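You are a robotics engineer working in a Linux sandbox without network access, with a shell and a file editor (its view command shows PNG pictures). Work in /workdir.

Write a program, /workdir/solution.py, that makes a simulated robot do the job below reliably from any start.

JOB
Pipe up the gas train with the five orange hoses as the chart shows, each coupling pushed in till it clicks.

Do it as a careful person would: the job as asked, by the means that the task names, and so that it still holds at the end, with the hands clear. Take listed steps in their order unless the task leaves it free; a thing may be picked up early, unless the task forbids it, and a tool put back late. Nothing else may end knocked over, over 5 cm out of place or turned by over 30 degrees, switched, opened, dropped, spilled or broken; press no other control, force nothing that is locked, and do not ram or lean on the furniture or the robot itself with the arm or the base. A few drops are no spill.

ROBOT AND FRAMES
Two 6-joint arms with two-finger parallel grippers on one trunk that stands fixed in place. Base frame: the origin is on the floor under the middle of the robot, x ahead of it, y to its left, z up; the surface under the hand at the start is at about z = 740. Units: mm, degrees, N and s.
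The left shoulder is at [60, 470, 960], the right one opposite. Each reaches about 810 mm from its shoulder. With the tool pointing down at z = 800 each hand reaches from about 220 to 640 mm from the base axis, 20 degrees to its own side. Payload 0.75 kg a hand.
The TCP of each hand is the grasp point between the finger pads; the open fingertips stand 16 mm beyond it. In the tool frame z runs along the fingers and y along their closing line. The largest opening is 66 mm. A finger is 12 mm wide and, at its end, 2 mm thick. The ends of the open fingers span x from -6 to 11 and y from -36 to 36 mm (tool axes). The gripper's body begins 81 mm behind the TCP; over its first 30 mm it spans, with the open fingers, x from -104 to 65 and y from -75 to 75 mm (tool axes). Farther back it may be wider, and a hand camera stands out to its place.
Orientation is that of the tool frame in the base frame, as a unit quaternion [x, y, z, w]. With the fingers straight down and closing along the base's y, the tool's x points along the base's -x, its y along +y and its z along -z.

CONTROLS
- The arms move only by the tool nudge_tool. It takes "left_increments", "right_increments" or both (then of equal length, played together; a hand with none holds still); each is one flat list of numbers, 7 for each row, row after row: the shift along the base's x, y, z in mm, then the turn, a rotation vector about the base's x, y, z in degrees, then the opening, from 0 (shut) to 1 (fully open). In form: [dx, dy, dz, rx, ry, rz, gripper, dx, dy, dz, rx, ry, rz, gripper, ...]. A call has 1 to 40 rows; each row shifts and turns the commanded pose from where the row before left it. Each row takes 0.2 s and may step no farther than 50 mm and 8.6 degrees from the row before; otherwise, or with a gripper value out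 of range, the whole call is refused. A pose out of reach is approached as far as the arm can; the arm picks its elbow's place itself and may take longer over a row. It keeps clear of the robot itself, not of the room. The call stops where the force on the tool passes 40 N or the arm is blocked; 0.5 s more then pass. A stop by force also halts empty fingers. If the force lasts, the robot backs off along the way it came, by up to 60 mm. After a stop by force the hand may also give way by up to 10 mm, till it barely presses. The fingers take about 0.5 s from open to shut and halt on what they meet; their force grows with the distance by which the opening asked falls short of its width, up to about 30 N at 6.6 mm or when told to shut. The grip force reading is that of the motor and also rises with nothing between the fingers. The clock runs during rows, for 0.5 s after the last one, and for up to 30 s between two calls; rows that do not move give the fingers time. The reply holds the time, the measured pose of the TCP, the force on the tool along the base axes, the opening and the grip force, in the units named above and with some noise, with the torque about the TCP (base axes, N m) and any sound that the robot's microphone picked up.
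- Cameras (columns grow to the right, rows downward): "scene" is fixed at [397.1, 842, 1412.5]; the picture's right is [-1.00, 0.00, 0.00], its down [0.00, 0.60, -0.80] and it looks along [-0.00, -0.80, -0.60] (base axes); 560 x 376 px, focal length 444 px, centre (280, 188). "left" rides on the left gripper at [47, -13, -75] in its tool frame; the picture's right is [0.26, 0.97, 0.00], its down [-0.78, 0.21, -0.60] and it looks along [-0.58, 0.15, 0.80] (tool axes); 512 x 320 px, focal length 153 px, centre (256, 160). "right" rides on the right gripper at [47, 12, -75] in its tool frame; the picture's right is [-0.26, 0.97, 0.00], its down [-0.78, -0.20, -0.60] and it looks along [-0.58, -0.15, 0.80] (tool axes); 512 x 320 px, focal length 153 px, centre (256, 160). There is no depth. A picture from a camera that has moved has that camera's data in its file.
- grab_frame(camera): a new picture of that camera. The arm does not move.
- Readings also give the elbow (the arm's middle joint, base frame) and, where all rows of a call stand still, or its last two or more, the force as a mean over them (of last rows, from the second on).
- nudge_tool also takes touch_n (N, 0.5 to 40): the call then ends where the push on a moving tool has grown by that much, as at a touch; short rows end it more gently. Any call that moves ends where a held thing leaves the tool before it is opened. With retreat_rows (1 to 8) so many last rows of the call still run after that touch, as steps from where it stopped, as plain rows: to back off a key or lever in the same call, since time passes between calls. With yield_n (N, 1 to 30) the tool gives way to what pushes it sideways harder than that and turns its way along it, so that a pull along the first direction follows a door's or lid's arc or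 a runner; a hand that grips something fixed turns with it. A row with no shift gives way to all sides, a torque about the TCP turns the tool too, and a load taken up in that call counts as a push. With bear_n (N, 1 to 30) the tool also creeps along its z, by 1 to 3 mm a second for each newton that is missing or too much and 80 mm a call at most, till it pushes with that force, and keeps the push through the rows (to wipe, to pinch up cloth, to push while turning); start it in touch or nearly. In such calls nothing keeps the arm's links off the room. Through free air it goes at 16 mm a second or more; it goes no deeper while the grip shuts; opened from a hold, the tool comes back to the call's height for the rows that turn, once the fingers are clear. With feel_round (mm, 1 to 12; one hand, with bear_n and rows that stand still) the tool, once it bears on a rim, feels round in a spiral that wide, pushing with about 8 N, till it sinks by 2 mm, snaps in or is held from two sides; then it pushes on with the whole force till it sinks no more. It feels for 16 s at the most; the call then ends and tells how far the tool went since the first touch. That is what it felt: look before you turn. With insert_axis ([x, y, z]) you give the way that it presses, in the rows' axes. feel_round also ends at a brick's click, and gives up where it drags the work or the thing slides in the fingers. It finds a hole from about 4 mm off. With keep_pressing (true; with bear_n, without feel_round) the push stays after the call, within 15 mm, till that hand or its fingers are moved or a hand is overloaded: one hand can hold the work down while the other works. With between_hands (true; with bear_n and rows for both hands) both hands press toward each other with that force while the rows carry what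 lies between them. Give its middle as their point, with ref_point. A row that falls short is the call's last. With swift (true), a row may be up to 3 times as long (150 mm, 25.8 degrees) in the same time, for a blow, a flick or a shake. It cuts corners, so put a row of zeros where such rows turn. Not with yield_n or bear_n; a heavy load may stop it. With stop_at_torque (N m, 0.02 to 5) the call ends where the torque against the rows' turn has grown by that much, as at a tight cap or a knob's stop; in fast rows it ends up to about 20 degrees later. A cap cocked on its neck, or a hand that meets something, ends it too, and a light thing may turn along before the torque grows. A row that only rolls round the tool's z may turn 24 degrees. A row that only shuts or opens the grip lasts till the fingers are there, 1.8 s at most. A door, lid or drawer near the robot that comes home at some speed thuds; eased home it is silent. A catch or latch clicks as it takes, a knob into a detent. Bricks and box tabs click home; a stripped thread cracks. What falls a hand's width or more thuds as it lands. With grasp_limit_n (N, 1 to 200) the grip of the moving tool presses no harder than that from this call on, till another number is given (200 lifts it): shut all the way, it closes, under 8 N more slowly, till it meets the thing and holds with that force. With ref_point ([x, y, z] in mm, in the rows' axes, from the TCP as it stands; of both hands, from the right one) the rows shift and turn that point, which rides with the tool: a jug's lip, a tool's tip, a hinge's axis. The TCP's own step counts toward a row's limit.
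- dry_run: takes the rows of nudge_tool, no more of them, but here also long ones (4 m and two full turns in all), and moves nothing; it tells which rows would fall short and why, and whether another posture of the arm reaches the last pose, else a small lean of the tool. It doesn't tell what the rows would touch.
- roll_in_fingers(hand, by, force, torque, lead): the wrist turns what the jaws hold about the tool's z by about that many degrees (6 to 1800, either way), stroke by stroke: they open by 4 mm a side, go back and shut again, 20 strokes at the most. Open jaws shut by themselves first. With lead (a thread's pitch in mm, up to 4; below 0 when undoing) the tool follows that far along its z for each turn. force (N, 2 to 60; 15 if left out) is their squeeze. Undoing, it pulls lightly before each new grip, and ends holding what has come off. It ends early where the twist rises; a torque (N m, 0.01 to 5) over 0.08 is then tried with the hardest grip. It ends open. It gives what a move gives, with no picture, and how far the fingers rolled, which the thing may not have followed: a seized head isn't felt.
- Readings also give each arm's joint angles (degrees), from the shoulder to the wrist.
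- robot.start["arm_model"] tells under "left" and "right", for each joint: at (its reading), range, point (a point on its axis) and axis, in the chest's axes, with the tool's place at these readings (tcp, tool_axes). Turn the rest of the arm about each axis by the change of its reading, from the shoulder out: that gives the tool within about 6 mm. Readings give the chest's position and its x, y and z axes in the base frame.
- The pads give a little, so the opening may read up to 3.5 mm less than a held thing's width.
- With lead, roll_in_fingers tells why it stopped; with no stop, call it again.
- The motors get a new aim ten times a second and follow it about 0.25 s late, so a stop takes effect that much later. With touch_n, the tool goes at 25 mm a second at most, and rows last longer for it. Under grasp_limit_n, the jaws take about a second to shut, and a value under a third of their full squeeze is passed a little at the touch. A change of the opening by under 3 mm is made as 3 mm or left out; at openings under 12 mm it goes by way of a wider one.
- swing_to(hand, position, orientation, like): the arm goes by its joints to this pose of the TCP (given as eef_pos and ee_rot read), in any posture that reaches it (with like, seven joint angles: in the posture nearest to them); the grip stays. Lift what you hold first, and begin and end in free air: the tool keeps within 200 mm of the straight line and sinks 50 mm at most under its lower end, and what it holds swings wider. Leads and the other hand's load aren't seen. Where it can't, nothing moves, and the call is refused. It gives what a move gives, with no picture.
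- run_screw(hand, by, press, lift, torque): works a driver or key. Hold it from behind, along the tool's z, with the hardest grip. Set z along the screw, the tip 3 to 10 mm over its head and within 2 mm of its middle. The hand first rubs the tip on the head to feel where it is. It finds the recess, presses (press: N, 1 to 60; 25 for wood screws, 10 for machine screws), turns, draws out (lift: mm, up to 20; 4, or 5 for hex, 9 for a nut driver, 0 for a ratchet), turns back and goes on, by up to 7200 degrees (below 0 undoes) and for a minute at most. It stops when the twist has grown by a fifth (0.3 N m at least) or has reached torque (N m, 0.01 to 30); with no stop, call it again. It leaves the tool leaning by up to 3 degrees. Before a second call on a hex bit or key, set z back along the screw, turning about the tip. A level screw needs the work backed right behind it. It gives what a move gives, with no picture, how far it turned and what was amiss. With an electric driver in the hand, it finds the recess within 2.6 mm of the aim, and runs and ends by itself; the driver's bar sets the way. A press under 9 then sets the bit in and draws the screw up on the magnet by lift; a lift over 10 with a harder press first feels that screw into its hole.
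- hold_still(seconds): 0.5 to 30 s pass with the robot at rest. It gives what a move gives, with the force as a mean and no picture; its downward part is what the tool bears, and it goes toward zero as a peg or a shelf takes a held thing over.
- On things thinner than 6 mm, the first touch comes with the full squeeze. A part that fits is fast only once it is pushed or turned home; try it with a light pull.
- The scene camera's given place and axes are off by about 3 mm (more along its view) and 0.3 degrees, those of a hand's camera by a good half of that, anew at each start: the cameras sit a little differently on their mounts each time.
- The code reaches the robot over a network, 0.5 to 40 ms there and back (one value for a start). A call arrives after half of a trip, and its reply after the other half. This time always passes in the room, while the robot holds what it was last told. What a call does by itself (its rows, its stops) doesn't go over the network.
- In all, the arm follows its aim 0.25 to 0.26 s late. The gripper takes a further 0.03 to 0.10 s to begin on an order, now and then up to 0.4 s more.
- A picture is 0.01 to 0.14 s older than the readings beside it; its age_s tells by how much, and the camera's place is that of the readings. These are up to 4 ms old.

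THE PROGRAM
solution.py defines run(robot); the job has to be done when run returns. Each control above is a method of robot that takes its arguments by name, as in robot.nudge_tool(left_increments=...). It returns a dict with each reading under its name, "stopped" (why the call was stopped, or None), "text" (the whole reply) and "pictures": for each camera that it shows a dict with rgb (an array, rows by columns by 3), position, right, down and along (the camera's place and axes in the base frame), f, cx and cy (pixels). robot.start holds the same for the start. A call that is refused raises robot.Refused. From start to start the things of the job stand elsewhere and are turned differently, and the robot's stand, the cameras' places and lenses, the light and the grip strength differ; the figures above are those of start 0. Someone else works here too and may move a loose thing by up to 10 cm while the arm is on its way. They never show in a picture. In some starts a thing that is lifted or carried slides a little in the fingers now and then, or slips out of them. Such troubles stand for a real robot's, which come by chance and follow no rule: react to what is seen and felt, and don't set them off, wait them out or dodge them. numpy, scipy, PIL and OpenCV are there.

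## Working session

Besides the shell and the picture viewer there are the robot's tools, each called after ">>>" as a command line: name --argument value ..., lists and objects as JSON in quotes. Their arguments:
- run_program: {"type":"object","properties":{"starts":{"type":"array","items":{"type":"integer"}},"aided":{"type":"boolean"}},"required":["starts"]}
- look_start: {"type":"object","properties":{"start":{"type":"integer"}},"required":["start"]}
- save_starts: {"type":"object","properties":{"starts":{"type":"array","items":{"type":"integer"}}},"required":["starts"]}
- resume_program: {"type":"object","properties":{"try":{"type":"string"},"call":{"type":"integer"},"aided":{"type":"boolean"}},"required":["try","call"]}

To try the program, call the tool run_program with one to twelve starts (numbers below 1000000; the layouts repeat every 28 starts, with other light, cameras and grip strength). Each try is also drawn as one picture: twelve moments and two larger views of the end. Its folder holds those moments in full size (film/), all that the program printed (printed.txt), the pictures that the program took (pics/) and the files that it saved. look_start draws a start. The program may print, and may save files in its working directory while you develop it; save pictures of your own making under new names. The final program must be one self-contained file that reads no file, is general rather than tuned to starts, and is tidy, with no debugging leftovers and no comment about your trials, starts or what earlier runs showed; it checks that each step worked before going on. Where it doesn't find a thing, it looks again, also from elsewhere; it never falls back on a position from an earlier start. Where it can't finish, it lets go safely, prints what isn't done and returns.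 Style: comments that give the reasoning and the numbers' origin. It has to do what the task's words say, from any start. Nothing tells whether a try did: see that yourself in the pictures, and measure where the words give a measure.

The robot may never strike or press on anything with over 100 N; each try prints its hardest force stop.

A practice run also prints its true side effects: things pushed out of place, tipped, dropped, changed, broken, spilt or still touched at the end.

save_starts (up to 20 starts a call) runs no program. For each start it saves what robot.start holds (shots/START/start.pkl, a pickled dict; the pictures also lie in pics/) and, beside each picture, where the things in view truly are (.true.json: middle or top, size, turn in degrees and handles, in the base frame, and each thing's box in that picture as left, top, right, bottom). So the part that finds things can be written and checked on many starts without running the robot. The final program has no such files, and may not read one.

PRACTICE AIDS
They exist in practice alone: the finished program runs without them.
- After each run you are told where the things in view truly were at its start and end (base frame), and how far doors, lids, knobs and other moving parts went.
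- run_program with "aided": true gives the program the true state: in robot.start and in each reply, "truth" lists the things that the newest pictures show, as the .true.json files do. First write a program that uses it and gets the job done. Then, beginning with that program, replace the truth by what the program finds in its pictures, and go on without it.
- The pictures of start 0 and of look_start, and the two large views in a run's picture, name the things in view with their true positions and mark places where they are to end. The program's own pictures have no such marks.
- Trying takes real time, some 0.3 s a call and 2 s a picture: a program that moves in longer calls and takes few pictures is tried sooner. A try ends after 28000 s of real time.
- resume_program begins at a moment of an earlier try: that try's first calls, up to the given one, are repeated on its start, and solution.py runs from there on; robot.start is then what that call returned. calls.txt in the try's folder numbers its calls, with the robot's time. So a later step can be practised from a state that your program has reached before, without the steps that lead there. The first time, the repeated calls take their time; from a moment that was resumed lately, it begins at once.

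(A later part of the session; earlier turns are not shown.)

```bash
cd /workdir && cat src/d_arm.py src/e_plan.py
```

```text
# ---------------------------------------------------------------- arm control

# The joints' servo stiffness in N m per radian, from pressing on a fixed thing.
STIFFNESS = np.array([100., 150., 160., 25., 60., 10.])
# How far an aim has to lead a joint: against the load (per N m), and against friction, which
# has a fixed part and one that grows with the load. Fitted to the readings of free moves.
SAG = np.array([0, .145, .15, 1., .5, 0]) * DEG
FRICTION = np.array([.2, .05, 0, .17, .15, .25]) * DEG
LOAD_FRICTION = np.array([0, .09, .11, 0, 0, 0]) * DEG
OPENING = 66.
STRAIGHT = 8 * DEG  # with the wrist straighter than this, the robot may lose track of rows


def loads(side, q):
    """The torque of the arm's weight on each joint in N m, taking the links as four point masses."""
    elbow, wrist, _, tool, axes = chain(side, q)
    pivots = np.array([SHOULDER[side], SHOULDER[side], elbow, wrist, wrist, wrist])
    masses = [(.8, (SHOULDER[side] + elbow) / 2, 2), (.7, (elbow + wrist) / 2, 3), (.3, wrist, 4),
              (.75, wrist + tool[:, 2] * 80, 6)]
    return sum(9.8e-3 * kg * (np.cross(UP, at - pivots) * axes).sum(1) * (np.arange(6) < joints)
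               for kg, at, joints in masses)


class Arm:
    """One arm, steered in joint space. q is in true angles; read and aim are in the motors' angles."""

    def __init__(self, robot, side, calibration):
        self.robot, self.side, self.calibration, self.grip = robot, side, calibration, 1.
        self.learnt = {1: np.zeros(6), -1: np.zeros(6)}  # further lead needed, by the way a joint moves
        self.heard, self.descending = "", np.zeros(6)
        self.take(robot.start)
        self.aim = self.read.copy()

    @property
    def q(self):
        return self.read + self.calibration.offsets(self.side)

    @property
    def clicked(self):
        return "snap" in self.heard or "click" in self.heard

    def pose(self):
        return forward(self.side, self.q)

    def at(self, point):
        """Where a point given in tool axes is."""
        tcp, tool = self.pose()
        return tcp + tool @ point

    def take(self, reply):
        """Keep a reply's readings. The pose is read more finely than the joint angles."""
        side, self.stopped = self.side, reply.get("stopped")
        q = np.array(reply[side + "_joint angles"])[[0, 1, 3, 4, 5, 6]] * DEG * JOINT_SIGN[side]
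        tool = Rotation.from_quat(reply[side + "_ee_rot"]).as_matrix()
        self.read = follow(side, q, np.array(reply[side + "_eef_pos"]), tool, 30.)
        self.width, self.squeeze = reply[side + "_grip_width"], reply[side + "_finger_force"]
        self.force = np.array(reply.get(side + "_mean force", reply[side + "_ft_force"]))
        self.heard += " ".join(row for row in reply.get("text", "").splitlines() if row.startswith("heard"))

    def swing(self, aim):
        """Go to an aim by the robot's own joint move. This also makes the commanded pose known exactly."""
        tcp, tool = forward(self.side, aim)
        like = np.insert(aim * JOINT_SIGN[self.side] / DEG, 2, 0)
        self.take(self.robot.swing_to(hand=self.side, position=tcp.tolist(), like=like.tolist(),
                                      orientation=Rotation.from_matrix(tool).as_quat().tolist()))
        self.aim = self.read.copy() if self.stopped else aim
        return not self.stopped

    def send(self, aims, grip=None, rest=1, pace=35., lag=30., **options):
        """Play joint aims as rows of at most pace mm, then rest. False if the call was stopped, or
        if the hand ends more than lag mm off: rows that the arm cannot follow end a call silently."""
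        self.grip = self.grip if grip is None else grip
        corners = np.array([self.aim, *aims])
        dense = np.vstack([corners[:1]] + [np.linspace(a, b, 3 + int(abs(b - a).max() / DEG))[1:]
                                           for a, b in zip(corners, corners[1:])])
        tcp, tool = forward(self.side, dense)
        effort = np.max([norm(np.diff(tcp, axis=0), axis=1) / pace, abs(np.diff(dense, axis=0)).max(1) / (9 * DEG),
                         norm(turn_of(tool[1:] @ tool[:-1].transpose(0, 2, 1)), axis=1) / (7 * DEG)], 0)
        effort = np.r_[0, np.cumsum(effort + 1e-6)]
        marks = np.r_[np.linspace(0, effort[-1], int(effort[-1]) + 2), [effort[-1]] * rest]
        steps = np.stack([np.interp(marks, effort, joint) for joint in dense.T], 1)
        tcp, tool = forward(self.side, steps)
        rows = np.c_[np.diff(tcp, axis=0), turn_of(tool[1:] @ tool[:-1].transpose(0, 2, 1)) / DEG,
                     np.full(len(steps) - 1, self.grip)]
        for first in range(0, len(rows), 40):
            part = rows[first:first + 40]
            reply = self.robot.nudge_tool(**{self.side + "_increments": part.ravel().tolist()}, **options)
            self.take(reply)
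            self.aim = steps[first + len(part)]
            if self.stopped or "now the measured" in reply["text"]:
                print("STOP", self.side, self.stopped, [r for r in reply["text"].splitlines() if "stop" in r]) #D
                self.aim = self.read.copy()  # the robot has set its commanded pose to the measured one
                return False
            (due, due_tool), (at, at_tool) = forward(self.side, self.aim - self.lead(self.read, 0)), forward(self.side, self.read)
            if norm(due - at) + 100 * norm(turn_of(due_tool @ at_tool.T)) > lag:
                print("STOP lost", self.side, due - at, self.aim / DEG, self.read / DEG) #D
                self.swing(self.read + self.lead(self.read, 0))
                return False
        return True

    def fingers(self, grip):
        """Open or shut, and give the fingers time."""
        return self.send([self.aim], grip, rest=3)

    def lead(self, read, way):
        """How far the aims must be ahead for joints that move in these ways (1, -1, or 0 at rest)."""
        torque = loads(self.side, read)
        return (-SAG * torque + way * (FRICTION + LOAD_FRICTION * abs(torque))
                + (1 + way) / 2 * self.learnt[1] + (1 - way) / 2 * self.learnt[-1])

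    def go(self, path, learn=.6, **options):
        """Follow a joint path, leading each joint by its lag, and learn the lags from the result."""
        kept, way, last, turned = self.aim - self.read, np.zeros(6), self.read, self.read
        aims = []
        for q in path - self.calibration.offsets(self.side):
            now = np.where(abs(q - last) * LEVER > .15, np.sign(q - last), 0)
            turned = np.where((now != 0) & (now != way), last, turned)
            way, last = np.where(now != 0, now, way), np.where(now != 0, q, last)
            aims.append(last + np.where(way != 0, self.lead(last, way), kept))
        while aims:
            bend = np.array([self.aim, *aims])[:, 4]
            straight = (np.minimum(bend[1:], bend[:-1]) < STRAIGHT) & (np.maximum(bend[1:], bend[:-1]) > -STRAIGHT)
            count = min(np.argmax(np.r_[straight != straight[0], True]), 5 if straight[0] else len(aims))
            if not (self.swing(aims[count - 1]) if straight[0] else self.send(aims[:count], **options)):
                return False
            aims = aims[count:]
        if straight[0] and not self.send([self.aim], **options):
            return False
        moved = (self.read - turned) * way * LEVER > .25
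        for s, learnt in self.learnt.items():
            learnt += learn * (way == s) * np.where(moved, last - self.read, s * .15 * DEG)
            np.clip(learnt, -.8 * DEG, .8 * DEG, out=learnt)
        return True

    def move(self, goal, tool=None, point=np.zeros(3), within=None, **options):
        """Take a point of the tool straight to the goal; with within, correct till it is that near."""
        tool = self.pose()[1] if tool is None else tool
        for _ in range(4 if within else 1):
            if not self.go(line(self.side, self.q, goal, tool, point), **options):
                return False
            if within and norm(self.at(point) - goal) < within:
                break
        return True

    def poise(self, goal, tool, point):
        """Bring a point to the goal from above, each joint arriving the way it turns in a descent.
        Friction then holds them all back alike, so that this repeats well and lower() goes straight."""
        for _ in range(3):
            q, above = [follow(self.side, self.q, goal + UP * rise, tool, 3., point) for rise in (0, 4)]
            back = np.sign(above - q + .02 * DEG) * .25 * DEG  # the waist stands still, so it may go either way
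            if not self.go(np.array([above + back, q]), learn=.9, pace=8.):
                return False
            if norm((self.at(point) - goal)[:2]) < .5:
                break
        self.descending = self.aim - self.read
        return True

    def lower(self, goal, tool, point, push=0., **options):
        """After poise(): aim a point at the goal, and so far past it that the soft joints push down."""
        q = follow(self.side, self.q, goal, tool, 3., point)
        torque = jacobian(self.side, q, goal)[2] * -push / 1000
        aim = q - self.calibration.offsets(self.side) + self.descending + torque / STIFFNESS
        return self.send([aim], **{"pace": 4., "rest": 2, "lag": np.inf, **options})


# ---------------------------------------------------------------- keeping clear

# The hand as spheres in tool axes (x, y, z, radius): one finger with y counted from its pad, and
# the body: rail, the blocks on either side of it, and the wrist.
FINGER_SPHERES = np.array([[-3, 2.5, 13, 3], [6.5, 2.5, 13, 3], [-1, 4, 1, 5], [7, 4, 1, 5], [3, 8, -18, 11],
                           [2, 18, -50, 20]])
BODY_SPHERES = np.array([[0, 58, -96, 19], [0, -58, -96, 19], [0, 25, -96, 25], [0, -25, -96, 25], [48, 0, -92, 21],
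                         [-82, 0, -102, 28], [-48, 0, -112, 22], [0, 0, -135, 36], [0, 0, -170, 34], [0, 0, -200, 34]])
PLATFORM_EDGE, PLATFORM_TOP = 185., 835.  # the stand that carries the arms
VESSEL_RADIUS, PLATE_HALF, PLATE_TOP = 35., np.array([44., 350.]), 747.
CHART_GAP = 90.  # nothing goes farther behind the rack than this: the chart stands there


def arm_spheres(side, q, width, held=None):
    """Centres (..., n, 3) and radii of spheres that cover forearm and hand, and a held coupling."""
    elbow, wrist, tcp, tool, _ = chain(side, q)
    finger = FINGER_SPHERES + [0, width / 2, 0, 0]
    hand = [finger, finger * [1, -1, 1, 1], BODY_SPHERES]
    if held is not None:
        hand.append(np.array([[*held.centre, 9], [*held.centre + held.axis * (TIP - 4), 4]]))
    hand = np.vstack(hand)
    centres = tcp[..., None, :] + hand[:, :3] @ np.swapaxes(tool, -1, -2)
    forearm = wrist[..., None, :] + np.array([[.2], [.4], [.6]]) * (elbow - wrist)[..., None, :]
    return np.concatenate([centres, forearm], -2), np.r_[hand[:, 3], [30] * 3]


def beyond(*excess):
    """The distance from a box or cylinder, given how far a point is past each of its faces."""
    excess = np.array(np.broadcast_arrays(*excess))
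    return norm(np.maximum(excess, 0), axis=0) + np.minimum(excess.max(0), 0)


class Room:
    """What the arms have to keep clear of."""

    def __init__(self, calibration):
        self.calibration, self.plugged = calibration, set()
        self.hose = np.zeros((0, 3))  # points along a hose that hangs from the rack
        self.random = np.random.default_rng(0)

    def local(self, points):
        origin, axes = self.calibration.rack()
        return (points - origin) @ axes

    def port(self, name):
        origin, axes = self.calibration.rack()
        return origin + axes @ PORTS[name]

    def distance(self, points):
        """From the stand and the rack."""
        x, y, z = np.moveaxis(self.local(points), -1, 0)
        across = y - (2.5 - np.clip(np.round(2.5 - y / PITCH), 0, 5)) * PITCH
        gaps = [beyond(points[..., 0] - PLATFORM_EDGE, z - PLATFORM_TOP), CHART_GAP - x,
                beyond(np.hypot(points[..., 0] - 60, abs(points[..., 1]) - 470) - 75, z - 1000),
                beyond(abs(x) - PLATE_HALF[0], abs(y) - PLATE_HALF[1], z - PLATE_TOP),
                beyond(np.hypot(x, across) - VESSEL_RADIUS, z - 825),
                beyond(abs(x) - HEAD_HALF[0], abs(across) - HEAD_HALF[1], z - SOCKET_TOP + RING_HEIGHT)]
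        for name in self.plugged:
            gaps.append(beyond(np.hypot(x, y - PORTS[name][1]) - NUT_CORNER, z - SOCKET_TOP - 40))
        return np.min(gaps, 0)

    def clearance(self, side, q, width, held=None, travelling=False, mind_hose=True):
        """The least gap for joint angles (..., 6). The fingertips may touch the table, and a held
        coupling's own hose is no obstacle, except when travelling, which also shuns the space of
        the finished hoses above the rack and the other arm's side."""
        centres, radii = arm_spheres(side, q, width, held)
        floor = TABLE + np.select([radii > 12, radii < 6], [10, 0 if travelling else -14], 0)
        gaps = np.minimum(self.distance(centres), centres[..., 2] - floor)
        if mind_hose and len(self.hose):
            hose = norm(centres[..., None, :] - self.hose, axis=-1).min(-1) - HOSE_RADIUS
            gaps = np.minimum(gaps, hose + np.where(radii < 12, 0 if travelling else 100, 0))
        if travelling:
            x, y, z = np.moveaxis(self.local(centres), -1, 0)
            gaps = np.min([gaps, beyond(-x - 22, abs(y) - 340, z - 1030), beyond(520 - abs(y), z - 830),
                           centres[..., 1] * OUTWARD[side] + 290], 0)
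            # Stretched out, or with its wrist over the shoulder, the arm cannot follow rows.
            reach = norm((chain(side, q)[1] - SHOULDER[side])[..., :2], axis=-1)
            return np.min([(gaps - radii).min(-1), (q[..., 2] - 22 * DEG) * 60, reach - 90], 0)
        return (gaps - radii).min(-1)

    def route(self, side, start, goal, width, held=None, extra=None, mind_hose=True):
        """The shortest clear joint path, straight or bent through one or two places; None if none.
        Near its ends it need be no clearer than they are. extra(paths) may add to their cost."""
        share = np.linspace(0, 1, 24)[:, None]
        bends = np.array([4 * share * (1 - share), np.sin(2 * np.pi * share) / 2, np.sin(np.pi * share)**.5])
        ends = self.clearance(side, np.array([start, goal]), width, held, True, mind_hose) - 1
        need = np.minimum(14, np.minimum(ends[0] + 70 * share, ends[1] + 70 * (1 - share))[:, 0])
        best, best_cost = np.zeros((3, 6)), np.inf
        for spread in (0, 10, 20, 20, 10, 5, 30, 15, 8, 4):
            count = 60 if spread else 1
            shapes = best + self.random.normal(0, spread * DEG, (count, 3, 6)) * [.7, .7, .7, 1, 1, .5] * .6
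            paths = np.clip(start + share * (goal - start) + np.einsum("kso,nkj->nsj", bends, shapes), JOINT_LOW, JOINT_HIGH)
            paths[:, [0, -1]] = start, goal
            short = np.maximum(need - self.clearance(side, paths, width, held, True, mind_hose), 0).sum(1)
            penalty = 30 * short + (extra(paths) if extra else 0)
            cost = path_length(side, paths) + penalty
            k = cost.argmin()
            if cost[k] < best_cost:
                best, best_cost, path, clear, flawless = shapes[k], cost[k], paths[k], short[k] < 8, penalty[k] < 1
            if flawless and spread in (0, 5):
                break
        return path[1:] if clear else None


def path_length(side, paths):
    """The TCP's way in mm, with 100 mm added for each radian that the tool turns."""
    tcp, tool = forward(side, paths)
    turned = norm(np.diff(tool, axis=-3), axis=(-1, -2)) / np.sqrt(2)
    return (norm(np.diff(tcp, axis=-2), axis=-1) + 100 * turned).sum(-1)


# ---------------------------------------------------------------- choosing grasps

NUT_WIDTHS = 11.5, 17.5  # openings at which the fingers hold a nut: 14 mm over flats, 16 over corners
AJAR, LOOSE = .44, .36  # openings to take a coupling and to let it go beside its neighbour
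CORNER = np.array([9.5, 0, 16])  # the fingertip's corner on the camera's side
BACK_OFF = 45.  # how far the hand stops short of a grasp, to look


def in_hand(slant, lying=True):
    """A held coupling in tool axes. It slants from the fingers toward the camera, which so sees it
    side-on and the socket past it. The fingertip's corner stays 5 mm short of the nut's face, or it
    would land on the socket's ring. A lying nut can be taken only as deep as the table allows."""
    axis, normal = np.array([np.sin(slant), 0, np.cos(slant)]), np.array([-np.cos(slant), 0, np.sin(slant)])
    depth = NUT_FLAT - 1.5 if lying else NUT_FLAT
    centre = CORNER - 5.5 * axis - (depth - 15.5 * np.cos(slant) * lying) * normal
    return Coupling(centre, axis, np.array([0, 1., 0]))


def holding(held, centre, axis, closing):
    """The TCP and tool axes that put a held coupling at centre along axis, the fingers closing
    as nearly as can be along closing."""
    closing = unit(closing - axis * (closing @ axis))
    pads = unit(np.array([0, 1., 0]) - held.axis * held.axis[1])
    tool = np.c_[np.cross(closing, axis), closing, axis] @ np.array([np.cross(pads, held.axis), pads, held.axis])
    return centre - tool @ held.centre, tool


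def posture_cost(side, q):
    """Small for a posture with room to correct in: off the joint limits, elbow and wrist bent."""
    margin = np.minimum(q - JOINT_LOW, JOINT_HIGH - q).min()
    return 2 * sum(max(1 - room / (enough * DEG), 0) for room, enough in ((margin, 15), (q[2] - CRANK, 45), (abs(q[4]), 30)))


def stays_bent(q, other):
    """Whether the wrist keeps well off straight between two near postures."""
    return abs(other - q).max() < 45 * DEG and min(abs(q[4]), abs(other[4])) > STRAIGHT + 4 * DEG and q[4] * other[4] > 0


class Grasp(NamedTuple):
    cost: float
    side: str
    q: np.ndarray
    held: Coupling  # in tool axes


def grasps(room, side, coupling):
    """Each way that this arm can take the coupling, best first."""
    if coupling.lying:
        across = unit(np.cross(coupling.axis, UP))
        ways = [(turn(coupling.axis * roll * DEG) @ across, abs(roll) / 8) for roll in (0, 10, -10, 20, -20, 30, -30)]
    else:
        ways = [(turn(coupling.axis * roll * DEG) @ coupling.frame[:, 0], 0) for roll in range(0, 360, 15)]
    options, backs = [], []
    for slant in (60, 72, 48, 82):
        held = in_hand(slant * DEG, coupling.lying)
        for closing, cost in ways:
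            tcp, tool = holding(held, coupling.centre, coupling.axis, closing)
            for q in inverse(side, tcp, tool):
                back = [b for b in inverse(side, tcp - tool[:, 2] * BACK_OFF, tool) if stays_bent(q, b)]
                if back:
                    options.append(Grasp(cost + abs(slant - 62) / 15 + posture_cost(side, q), side, q, held))
                    backs.append([q, back[0]])
    gaps = room.clearance(side, np.array(backs), AJAR * OPENING).min(1) if options else []
    return sorted([option._replace(cost=option.cost + max(7 - gap, 0) / 3) for option, gap in zip(options, gaps) if gap > 1],
                  key=lambda option: option.cost)


def seats(room, side, held, port):
    """Costs, joint angles and azimuths of the ways that this arm can hold the coupling over the port."""
    rows, top = [], room.port(port)
    for azimuth in np.arange(-70, 71, 10) * DEG:
        tcp, tool = holding(held, top + UP * NUT_HALF, -UP, heading(azimuth + 90 * DEG))
        for q in inverse(side, tcp, tool):
            for above in inverse(side, tcp + UP * 20, tool):
                if stays_bent(q, above):
                    rows.append([posture_cost(side, q) + (azimuth / (70 * DEG))**2, azimuth, *q, *above])
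    rows = np.array(rows).reshape(-1, 14)
    gaps = room.clearance(side, rows[:, 2:8], LOOSE * OPENING)
    rows, gaps = rows[gaps > 1.5], gaps[gaps > 1.5]
    return rows[:, 0] + np.maximum(7 - gaps, 0) / 3, rows[:, 8:], rows[:, 1]


def best_seat(options, q, trail=None):
    """The cost and joint angles of the seat that is best reached from q. If the hose is to hang
    toward the azimuth trail, the hand has to come from another side."""
    costs, joints, azimuths = options
    if not len(costs):
        return np.inf, None
    costs = costs + abs(joints - q) @ [.2, .2, .2, .45, .45, .45]
    if trail is not None:
        costs = costs + np.maximum(abs(wrapped(trail - azimuths)) - 95 * DEG, 0) / (20 * DEG)
    return costs.min(), joints[costs.argmin()]


class Move(NamedTuple):
    """One coupling's way into one port."""
    cost: float = np.inf
    coupling: Coupling = None
    grasp: Grasp = None
    port: str = None
    trail: float = None


class Planner:
    """Weighs the moves that are open with the room as it is now."""
    TRAILS = 138 * DEG, -138 * DEG  # a first end's hose should hang in front of the rack, beside the hand

    def __init__(self, room, whim=0.):
        self.room, self.known, self.whim = room, {}, whim  # whim: chance costs, so as not to repeat what failed

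    def once(self, key, compute):
            self.known[key] = compute()

    def move(self, coupling, port, trail=None):
        best = Move()
        for side in SHOULDER:
            for grasp in self.once((side, coupling), lambda: grasps(self.room, side, coupling))[:40]:
                options = self.once((side, port, *grasp.held.centre), lambda: seats(self.room, side, grasp.held, port))
                cost = grasp.cost + best_seat(options, grasp.q, trail)[0] + self.whim * self.room.random.random()
                if cost < best.cost:
                    best = Move(cost, coupling, grasp, port, trail)
        return best

    def first_move(self, coupling, pair):
        """The best way to begin a pair with this coupling, with an eye on the hose's other end."""
        moves = []
        for port, other in (pair, pair[::-1]):
            top = self.room.port(port)
            natural = azimuth_of(coupling.centre - coupling.axis * SPAN - top)
            for trail in self.TRAILS:
                later = self.once((port, trail), lambda: self.move(hanging(top, trail)[1], other).cost)
                move = self.move(coupling, port, trail)
                moves.append(move._replace(cost=move.cost + later + 1.5 * abs(wrapped(natural - trail))))
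        return min(moves, key=lambda move: move.cost)

    def begin(self, couplings, pairs):
        """Share out the hoses among the pairs so that all first moves are easy; returns the easiest."""
        hoses = group_into_hoses(couplings)
        table = [[min((move._replace(cost=move.cost + c.trouble) for c in hose for move in [self.first_move(c, pair)]),
                      key=lambda move: move.cost) for hose in hoses] + [Move()] * len(pairs) for pair in pairs]
        rows, columns = linear_sum_assignment([[min(move.cost, 40) for move in row] for row in table])
        return min((table[i][j] for i, j in zip(rows, columns)), key=lambda move: move.cost)


def hanging(top, azimuth):
    """The curve and free coupling of a hose that is plugged in at top only. As seen in the
    pictures, it arches 100 mm over the socket and stands on its tip some 205 mm away."""
    end = Coupling(top * [1, 1, 0] + heading(azimuth) * 205 + UP * (TABLE + 23), heading(azimuth) * .35 - UP * .937)
    u = np.linspace(0, 1, 30)[:, None]
    knots = [top + UP * 30, top + UP * 170, end.centre - end.axis * 200, end.centre - end.axis * 20]
    return sum(k * w * u**n * (1 - u)**(3 - n) for n, (k, w) in enumerate(zip(knots, (1, 3, 3, 1)))), end


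def group_into_hoses(couplings):
    """The couplings in twos that seem to share a hose, which lies about straight; the rest singly."""
    def misfit(a, b):
        along = a.centre - b.centre
        return abs(norm(along) - SPAN) / 25 + 4 * (2 - (a.axis - b.axis) @ unit(along))
    hoses, left = [], list(couplings)
    for a, b in sorted(combinations(couplings, 2), key=lambda two: misfit(*two)):
        if a in left and b in left and misfit(a, b) < 3:
            hoses.append([a, b])
            left = [c for c in left if c not in (a, b)]
    return hoses + [[c] for c in left]
```

```bash
cd /workdir && cat src/f_job.py src/g_plug.py
```

```text
# ---------------------------------------------------------------- moving and looking

class Trouble(Exception):
    """A step did not work; the job looks again and goes on from what it sees."""


class Body:
    """Both arms and the cameras. One arm works at a time, while the other waits at its side."""

    def __init__(self, robot):
        self.robot, self.calibration = robot, Calibration(robot.start)
        self.room = Room(self.calibration)
        self.arms = {side: Arm(robot, side, self.calibration) for side in SHOULDER}
        self.arm = self.arms["right"]

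    def picture(self, arm):
        view = View(self.robot.grab_frame(camera=arm.side)["pictures"][arm.side])
        self.calibration.adopt(view, arm.side, arm.read, arm.width)
        return view

    def look(self):
        """The working hand's view, lined up with the rack where that shows."""
        view = self.picture(self.arm)
        view.pinned = self.calibration.update(view, self.room.plugged)
        note("view", eye=view.eye, axes=view.axes, pinned=view.pinned, clear=view.clear > .5, rack=self.calibration.rack(), q=self.arm.q) #D
        return view

    def scene(self):
        """The fixed camera's view, lined up with the rack."""
        view = View(self.robot.grab_frame(camera="scene")["pictures"]["scene"])
        origin, axes = self.calibration.rack()
        x = fit_edges([view], RackModel(self.room.plugged), origin, axes, view.eye, np.diag([6] * 3 + [.3 * DEG] * 3)**2,
                      [(9, 4), (6, 2.5), (4, 1.5), (3, .8)])[0]
        view.eye, view.axes = view.eye - x[:3], turn(-x[3:]) @ view.axes
        note("view", eye=view.eye, axes=view.axes, pinned=True, clear=view.clear > .5, rack=self.calibration.rack()) #D
        return view

    def travel(self, goal, held=None, extra=None, **options):
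        """Take the working arm to these joint angles, round what is in the way."""
        arm = self.arm
        width = max(arm.width, options.get("grip", 0) * OPENING)
        for mind_hose in (True, True, False):  # at worst a hanging hose may be brushed aside
            path = self.room.route(arm.side, arm.q, goal, width, held, extra, mind_hose)
            if path is not None:
                break
        else:
            raise Trouble("there is no clear way")
        if not arm.go(path, **options):
            raise Trouble("the arm was stopped on its way")

    def posture(self, side, tcp, azimuth, pitch):
        """Joint angles that put the empty hand there (angles in degrees), or None."""
        options = [q for q in inverse(side, np.array(tcp, float), pointing(azimuth * DEG, pitch * DEG))
                   if self.room.clearance(side, q, OPENING, travelling=True) > 8]
        return min(options, key=lambda q: abs(q - self.arms[side].q).sum() + abs(q[3]), default=None)

    def park(self):
        s = OUTWARD[self.arm.side]
        for place in ([310, s * 400, 1070], [260, s * 430, 1130]):
            q = self.posture(self.arm.side, place, -s * 30, 20)
            if q is not None:
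                return self.travel(q, grip=1., pace=45.)

    def use(self, side):
        if side != self.arm.side:
            self.park()
            self.arm = self.arms[side]
        return self.arm

    def looks_from(self, stations, sides=None):
        """A view from each station (place, azimuth, pitch) that an arm can get to."""
        views = []
        for station in stations:
            for side in sides or sorted(self.arms, key=lambda side: side != self.arm.side):
                q = self.posture(side, *station)
                if q is not None:
                    self.use(side)
                    self.travel(q, grip=1., pace=45.)
                    views.append(self.look())
                    break
        return views

    def close_up(self, point):
        """Up to two near views of a point, from sides at least 50 degrees apart."""
        views, taken = [], []
        for azimuth in sorted(range(-90, 91, 15), key=lambda azimuth: abs(abs(azimuth) - 30) + self.room.random.uniform(0, 10)):
            if len(views) < 2 and all(abs(azimuth - other) >= 50 for other in taken):
                for distance, pitch in ((90, 50), (110, 35), (130, 15)):
                    new = self.looks_from([(point - pointing(azimuth * DEG, pitch * DEG)[:, 2] * distance, azimuth, pitch)])
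                    if new:
                        views, taken = views + new, taken + [azimuth]
                        break
        return views

    def calibrate(self):
        """Find the rack, then look at it from varied postures till both arms know where they are."""
        for height, pitch in ((1080, 22), (1130, 10), (1040, 35)):
            views = []
            for side in sorted(self.arms, key=lambda side: -OUTWARD[side] * self.arms[side].pose()[0][1]):
                arm, s = self.arms[side], OUTWARD[side]
                options = inverse(side, np.array([320, s * 230, height]), pointing(-s * 15 * DEG, pitch * DEG))
                arm.swing(min(options, key=lambda q: abs(q - arm.read).sum()))
                views.append(self.picture(arm))
            scene = View(self.robot.grab_frame(camera="scene")["pictures"]["scene"])
            self.calibration.begin(*find_rack(views + [scene]))
            if all([self.calibration.update(view) for view in views]):
                break
            print("rack not found", self.calibration.rack(), [v.fit for v in views]) #D
        else:
            raise Trouble("the rack was not found")
        for side, s in OUTWARD.items():
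            x, y = self.calibration.rack()[0][:2]
            views = self.looks_from([([x - 150, y + s * 290, 980], -s * 40, 30), ([x - 90, s * 170, 935], s * 10, 55),
                                     ([x - 170, s * 110, 1010], s * 15, 22)], [side])
            print("rack", self.calibration.rack()[0], [np.round(v.fit, 2).tolist() for v in views]) #D
            if sum(view.pinned for view in views) < 2:
                raise Trouble("the rack does not show as expected")


# ---------------------------------------------------------------- one coupling

class Fitter(Body):
    """Takes a coupling, carries it to a socket and pushes it home."""

    def __init__(self, robot):
        super().__init__(robot)
        self.held = None  # the coupling in tool axes, as last seen in free air
        self.taken_at = None  # the joint angles at which the fingers shut
        self.home = set()  # the ports whose coupling is latched

    def pick(self, coupling, grasp):
        """Take the coupling, looking again on the way: it may have been moved."""
        arm, held = self.use(grasp.side), grasp.held
        tcp, tool = forward(arm.side, grasp.q)
        self.travel(line(arm.side, grasp.q, tcp - tool[:, 2] * BACK_OFF)[-1], grip=AJAR, rest=2)
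        for back, radius in ((12, 24), (0, 8), (0, 6)):
            view = self.look()
            self.calibration.place(view)
            seen = refind(coupling, view, radius)
            if seen is None and back:
                raise Trouble("the coupling is not where it was")
            coupling = (seen or coupling).laid()  # close up, the fingers' shadow may hide it
            self.truth("pick", coupling) #D
            tool = holding(held, coupling.centre, coupling.axis, tool[:, 1])[1]
            if norm(arm.at(held.centre) - coupling.centre) < 2:
                break
            if not arm.move(coupling.centre - tool[:, 2] * back, tool, held.centre, None if back else 1.5, pace=20.):
                raise Trouble("the hand was stopped while reaching")
        held = coupling.within(*arm.pose())
        arm.fingers(0.)
        self.held, self.taken_at = Coupling(held.centre * [1, 0, 1], unit(held.axis * [1, 0, 1]), held.frame[:, 1]), arm.q
        print("   closed", arm.width, held.centre, "slant %.1f" % (np.arctan2(held.axis[0], held.axis[2]) / DEG)) #D
        self.check_grip()

    def check_grip(self):
        if not NUT_WIDTHS[0] < self.arm.width < NUT_WIDTHS[1]:
            raise Trouble("the nut is not between the fingers")

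    def see_held(self, view, free=True):
        """The coupling in tool axes as the view shows it; it may have slid or swung between the pads.
        Near the socket its edges run into the ring's, so there only a plain change is believed."""
        self.check_grip()
        pose, held = self.calibration.tool_pose(view), self.held
        tries = []
        for slide, swing in ((0, 0), (5, 0), (-5, 0), (0, 14), (0, -14), (10, 0), (-10, 0)):
            guess = Coupling(held.centre + held.axis * slide, about(1, swing * DEG) @ held.axis, held.frame[:, 1])
            tries.append(guess.moved(*pose).fit([view], 2.5, 4, 6))
            tries[-1].score -= .03 * bool(slide or swing)
        seen = surest(tries).fit_any_roll([view], 2, 4, 3)
        sight = about(2, azimuth_of(seen.centre - view.eye))
        unchanged = held.moved(*pose).fit([view], (.2, .6, .5), (1.5, .5, .5), 3, sight)
        if free or seen.score > unchanged.score + .08:
            self.held = seen.within(*pose)
        else:
            seen = unchanged
        self.truth("held", seen) #D
        found = seen.within(*pose); print("   held", seen is unchanged, "%.2f" % seen.score, [round(c.score, 2) for c in tries], found.centre, "slant %.1f side %.1f" % (np.arctan2(found.axis[0], found.axis[2]) / DEG, found.axis[1] / DEG)) #D
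        note("held", centre=seen.centre, frame=seen.frame) #D
        if seen.score < .3:
            raise Trouble("the coupling does not show in the hand")
        return seen.within(*pose)

    def carry(self, port, trail=None, anchor=None):
        """Bring the held coupling upright over the port. trail is the azimuth in which the hose
        should hang, anchor the port that holds its other end."""
        arm, room, tcp = self.arm, self.room, self.arm.pose()[0]
        back = -self.calibration.rack()[1][:, 0]
        if not arm.move(tcp + UP * (40 if anchor else 70) + back * np.clip(room.local(tcp)[0] + 130, 0, 40), pace=25.):
            raise Trouble("the hose is caught")
        held = self.see_held(self.look())
        q = best_seat(seats(room, arm.side, held, port), arm.q, trail)[1]
        if q is None:
            raise Trouble("the port cannot be reached with this grip")
        top, tool = room.port(port), forward(arm.side, q)[1]
        before = line(arm.side, q, top + UP * 32 + back * 65, point=held.tip)[-1]
        print("   seat az %.0f" % (azimuth_of(tool[:, 2]) / DEG), q / DEG, "from", arm.q / DEG) #D

        def strain(paths):
            """A cost for going high, or farther from the anchor than the hose allows with ease."""
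            tcp = forward(arm.side, paths)[0]
            tight = np.maximum(norm(tcp - room.port(anchor) - UP * 35, axis=-1) - 270, 0) if anchor else 0
            return 3 * (tight + np.maximum(tcp[..., 2] - 1000, 0)).sum(-1)

        if trail is not None:
            # Held high and leaning, the coupling lets its hose fall over to that side.
            lean = turn(np.cross(UP, heading(trail)) * 26 * DEG)
            self.travel(line(arm.side, before, top + UP * 70 + back * 100, lean @ tool, held.tip)[-1], held, strain, pace=25., rest=3)
            self.check_grip()
        self.travel(before, held, strain, pace=25., rest=2)
        held = self.see_held(self.look())
        if not arm.move(top + UP * 12, self.upright(held), held.tip, pace=15.):
            raise Trouble("the hand was stopped near the port")

    def upright(self, held):
        """The tool axes, near the present ones, at which the held coupling points straight down."""
        tool = self.arm.pose()[1]
        return turn(np.cross(tool @ held.axis, -UP)) @ tool

    def line_up(self, port):
        """Steer the stem to 3 mm over the socket, seeing both in one picture. Returns the coupling in
        tool axes, and where the arm's readings put its tip when that is in the socket's mouth."""
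        arm = self.arm
        for _ in range(6):
            view = self.look()
            tcp, tool = self.calibration.tool_pose(view)
            held = self.see_held(view, free=(tcp + tool @ self.held.tip)[2] > self.room.port(port)[2] + 7)
            miss = tcp + tool @ held.tip - self.room.port(port)
            mouth, tilt = arm.at(held.tip) - miss, norm((tool @ held.axis)[:2])
            az = azimuth_of(tool[:, 2]); print("   sight", view.pinned, np.round(view.fit, 2), "miss", miss @ about(2, az), "tilt", (tool @ held.axis @ about(2, az))[:2] / DEG, "fk-seen", arm.pose()[0] - tcp) #D
            if view.pinned and norm(miss[:2]) < 2 and 1 < miss[2] < 6 and tilt < 3 * DEG:
                return held, mouth
            if not arm.poise(mouth + UP * 3, self.upright(held), held.tip):
                break
        raise Trouble("the stem could not be lined up")

    def feel_for_bore(self, held, mouth):
        """Set the stem down on the likeliest spots till it sinks in; returns the tool's axes then.
        The camera looks nearly level, so its aim is good to 0.6 mm across the line of sight but only
        to 1.5 mm along it. That is mostly an unseen tilt, which the hand makes up for at each spot."""
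        arm, upright = self.arm, self.upright(held)
        frame = about(2, azimuth_of(mouth - arm.at(self.calibration.mount(arm.side)[0])))
        spots = np.mgrid[-7:7.1:.25, -2.5:2.6:.25, 0:1].reshape(3, -1).T
        chance = np.exp(-.5 * ((spots / [1.7, .6, 1])**2).sum(1))
        catches = np.exp(-(norm(spots[:, None] - spots, axis=2) / 1.3)**4)  # the rounded tip finds its way
        for _ in range(7):
            offset = spots[(catches @ chance).argmax()]
            spot, tool = mouth + frame @ offset, turn(-frame[:, 1] * .7 * offset[0] / TIP) @ upright
            if not arm.poise(spot + UP * 2.5, tool, held.tip):
                break
            poised = (arm.at(held.tip) - mouth) @ frame
            for aim, reached in ((5, 1.3), (11, 3.5)):
                arm.lower(spot - UP * aim, tool, held.tip)
                self.check_grip()
                print("   spot", offset[:2], "poised", poised, "landed", (arm.at(held.tip) - mouth) @ frame, arm.force @ frame) #D
                if (mouth - arm.at(held.tip))[2] < reached:
                    break
            else:
                return tool
            chance *= 1 - .9 * catches[norm((spots - poised)[:, :2], axis=1).argmin()]
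            arm.move(arm.at(held.tip) * [1, 1, 0] + UP * (mouth[2] + 3), tool, held.tip, pace=6., learn=0)
        return None

    def push(self, point, tool, forces, lowest, sway=False):
        """Push a point of the tool down, harder step by step, till the latch clicks. A coupling that
        leans by 5 degrees may jam; with sway, the hand then levers it to and fro under the load."""
        arm, start, ahead = self.arm, self.arm.at(point), level(tool[:, 2])

        def gives(force, aside=0):
            arm.lower(np.r_[(start + ahead * aside)[:2], arm.at(point)[2]], tool, point, force)
            frame = about(2, azimuth_of(ahead)); print("   push %.0f %.0f" % (force, aside), (arm.at(point) - start) @ frame, arm.force @ frame, arm.heard) #D
            return arm.clicked or arm.stopped or arm.at(point)[2] < lowest

        for force in forces:
            if gives(force):
                break
            if sway and (norm(arm.force) > 35 or force == forces[-1]):  # at 40 N a call is stopped
                any(gives(force - 3, way * aside) for way in (1, -1) for aside in range(2, 15, 2)
                    if way * (arm.at(point) - start) @ ahead < 3 and norm(arm.force) < 38)
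                break
        arm.lower(arm.at(point), arm.pose()[1], point, pace=15., rest=1)

    def push_from_behind(self, port, gap, view):
        """Shut on the sleeve and push on the nut's rear face, which takes no friction."""
        arm, tool = self.arm, self.arm.pose()[1]
        rear = self.room.port(port) + UP * 2 * NUT_HALF + arm.pose()[0] - self.calibration.tool_pose(view)[0]
        goal = rear + UP * (gap + 3) + level(tool[:, 2]) * 3.5
        if arm.move(goal + UP * 2, tool, CORNER, pace=15.) and arm.poise(goal, tool, CORNER):
            arm.fingers(0.)
            print("   behind", gap, arm.width) #D
            if 4 < arm.width < NUT_WIDTHS[0]:
                tip = CORNER + (rear - UP * (NUT_HALF + TIP - gap) - goal) @ tool
                self.push(tip, tool, np.arange(9, 32, 2.5), arm.at(tip)[2] - gap - 7, sway=True)
        self.let_go()

    def let_go(self):
        """Open and draw back from a socket, level so as to leave the coupling alone."""
        arm = self.arm
        arm.fingers(LOOSE)
        self.held = None
        tcp, tool = arm.pose()
        arm.move(tcp - level(tool[:, 2]) * 35 + UP * 6, pace=15.)

    def step_back(self):
        tcp, tool = self.arm.pose()
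        self.arm.move(tcp - level(tool[:, 2]) * 30 - self.calibration.rack()[1][:, 0] * 30 + UP * 15, pace=25.)

    def face(self, port):
        """Bring an empty hand before a port, from a side chosen partly by chance."""
        options = [(cost + self.room.random.uniform(0, 1.5), side, q) for side in self.arms
                   for cost, q, _ in zip(*seats(self.room, side, in_hand(62 * DEG, False), port))]
        if not options:
            raise Trouble("the port cannot be reached")
        _, side, q = min(options, key=lambda option: option[0])
        arm, (tcp, tool) = self.use(side), forward(side, q)
        self.travel(line(side, q, tcp - level(tool[:, 2]) * 65 - self.calibration.rack()[1][:, 0] * 30)[-1], grip=LOOSE)
        arm.go(line(side, q, tcp - level(tool[:, 2]) * 40 - UP * 10)[-1:], pace=20.)
        arm.heard = ""

    def seat(self, port, facing=False):
        """See to it that the coupling in this port is home. Short of its latch it stands 4 to 7 mm proud."""
        missed = 0
        for attempt in range(6):
            if not facing:
                self.face(port)
            view = self.look()
            gap = standing([view], self.room.port(port))
            if gap is not None and gap >= (3 if self.arm.clicked else 2):
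                self.arm.heard = ""
                self.push_from_behind(port, gap, view)
                gap = standing([self.look()], self.room.port(port))
            self.truth("seat", Coupling(self.room.port(port) + UP * NUT_HALF, -UP)) #D
            self.step_back()
            if self.arm.clicked if gap is None else gap < (3 if self.arm.clicked else 2):
                print("SEATED", port, self.arm.clicked, gap, attempt) #D
                return self.home.add(port)
            facing, missed = False, missed + (gap is None)
            if missed == 2:
                self.room.plugged.discard(port)
                raise Trouble("the coupling has come out of its socket")
        raise Trouble("the coupling does not latch")

    def plug(self, move, anchor=None):
        self.pick(move.coupling, move.grasp)
        arm, self.room.hose = self.arm, self.room.hose[:0]
        self.carry(move.port, move.trail, anchor)
        for _ in range(4):
            held, mouth = self.line_up(move.port)
            tool, arm.heard = self.feel_for_bore(held, mouth), ""
            if tool is not None:
                # The pads' friction carries a good half of their squeeze; home is 13 mm in.
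                self.push(held.tip, tool, np.linspace(.16, .48, 5) * arm.squeeze, mouth[2] - 16)
                if (mouth - arm.at(held.tip))[2] > 6:
                    break
            arm.move(mouth + UP * 12, None, held.tip, pace=10.)
        else:
            raise Trouble("the socket's bore was not found")
        self.room.plugged.add(move.port)
        self.let_go()
        self.seat(move.port, facing=True)

    def put_down(self):
        """After trouble: lay what is still held where it was taken, open and draw back."""
        arm = self.arm
        if self.held is not None and arm.width > 2 and norm(arm.pose()[0] - forward(arm.side, self.taken_at)[0]) > 15:
            tcp, tool = forward(arm.side, self.taken_at)
            arm.move(arm.pose()[0] + UP * 15, pace=15.)
            path = self.room.route(arm.side, arm.q, line(arm.side, self.taken_at, tcp + UP * 50)[-1], arm.width, self.held)
            if path is not None and arm.go(path, pace=25.):
                arm.move(tcp + UP * 8, tool, pace=15., touch_n=12)
        if arm.grip < 1:
            arm.fingers(AJAR)
            tcp, tool = arm.pose()
            arm.move(tcp - tool[:, 2] * BACK_OFF + UP * 10, pace=20.)
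        self.held = None
```

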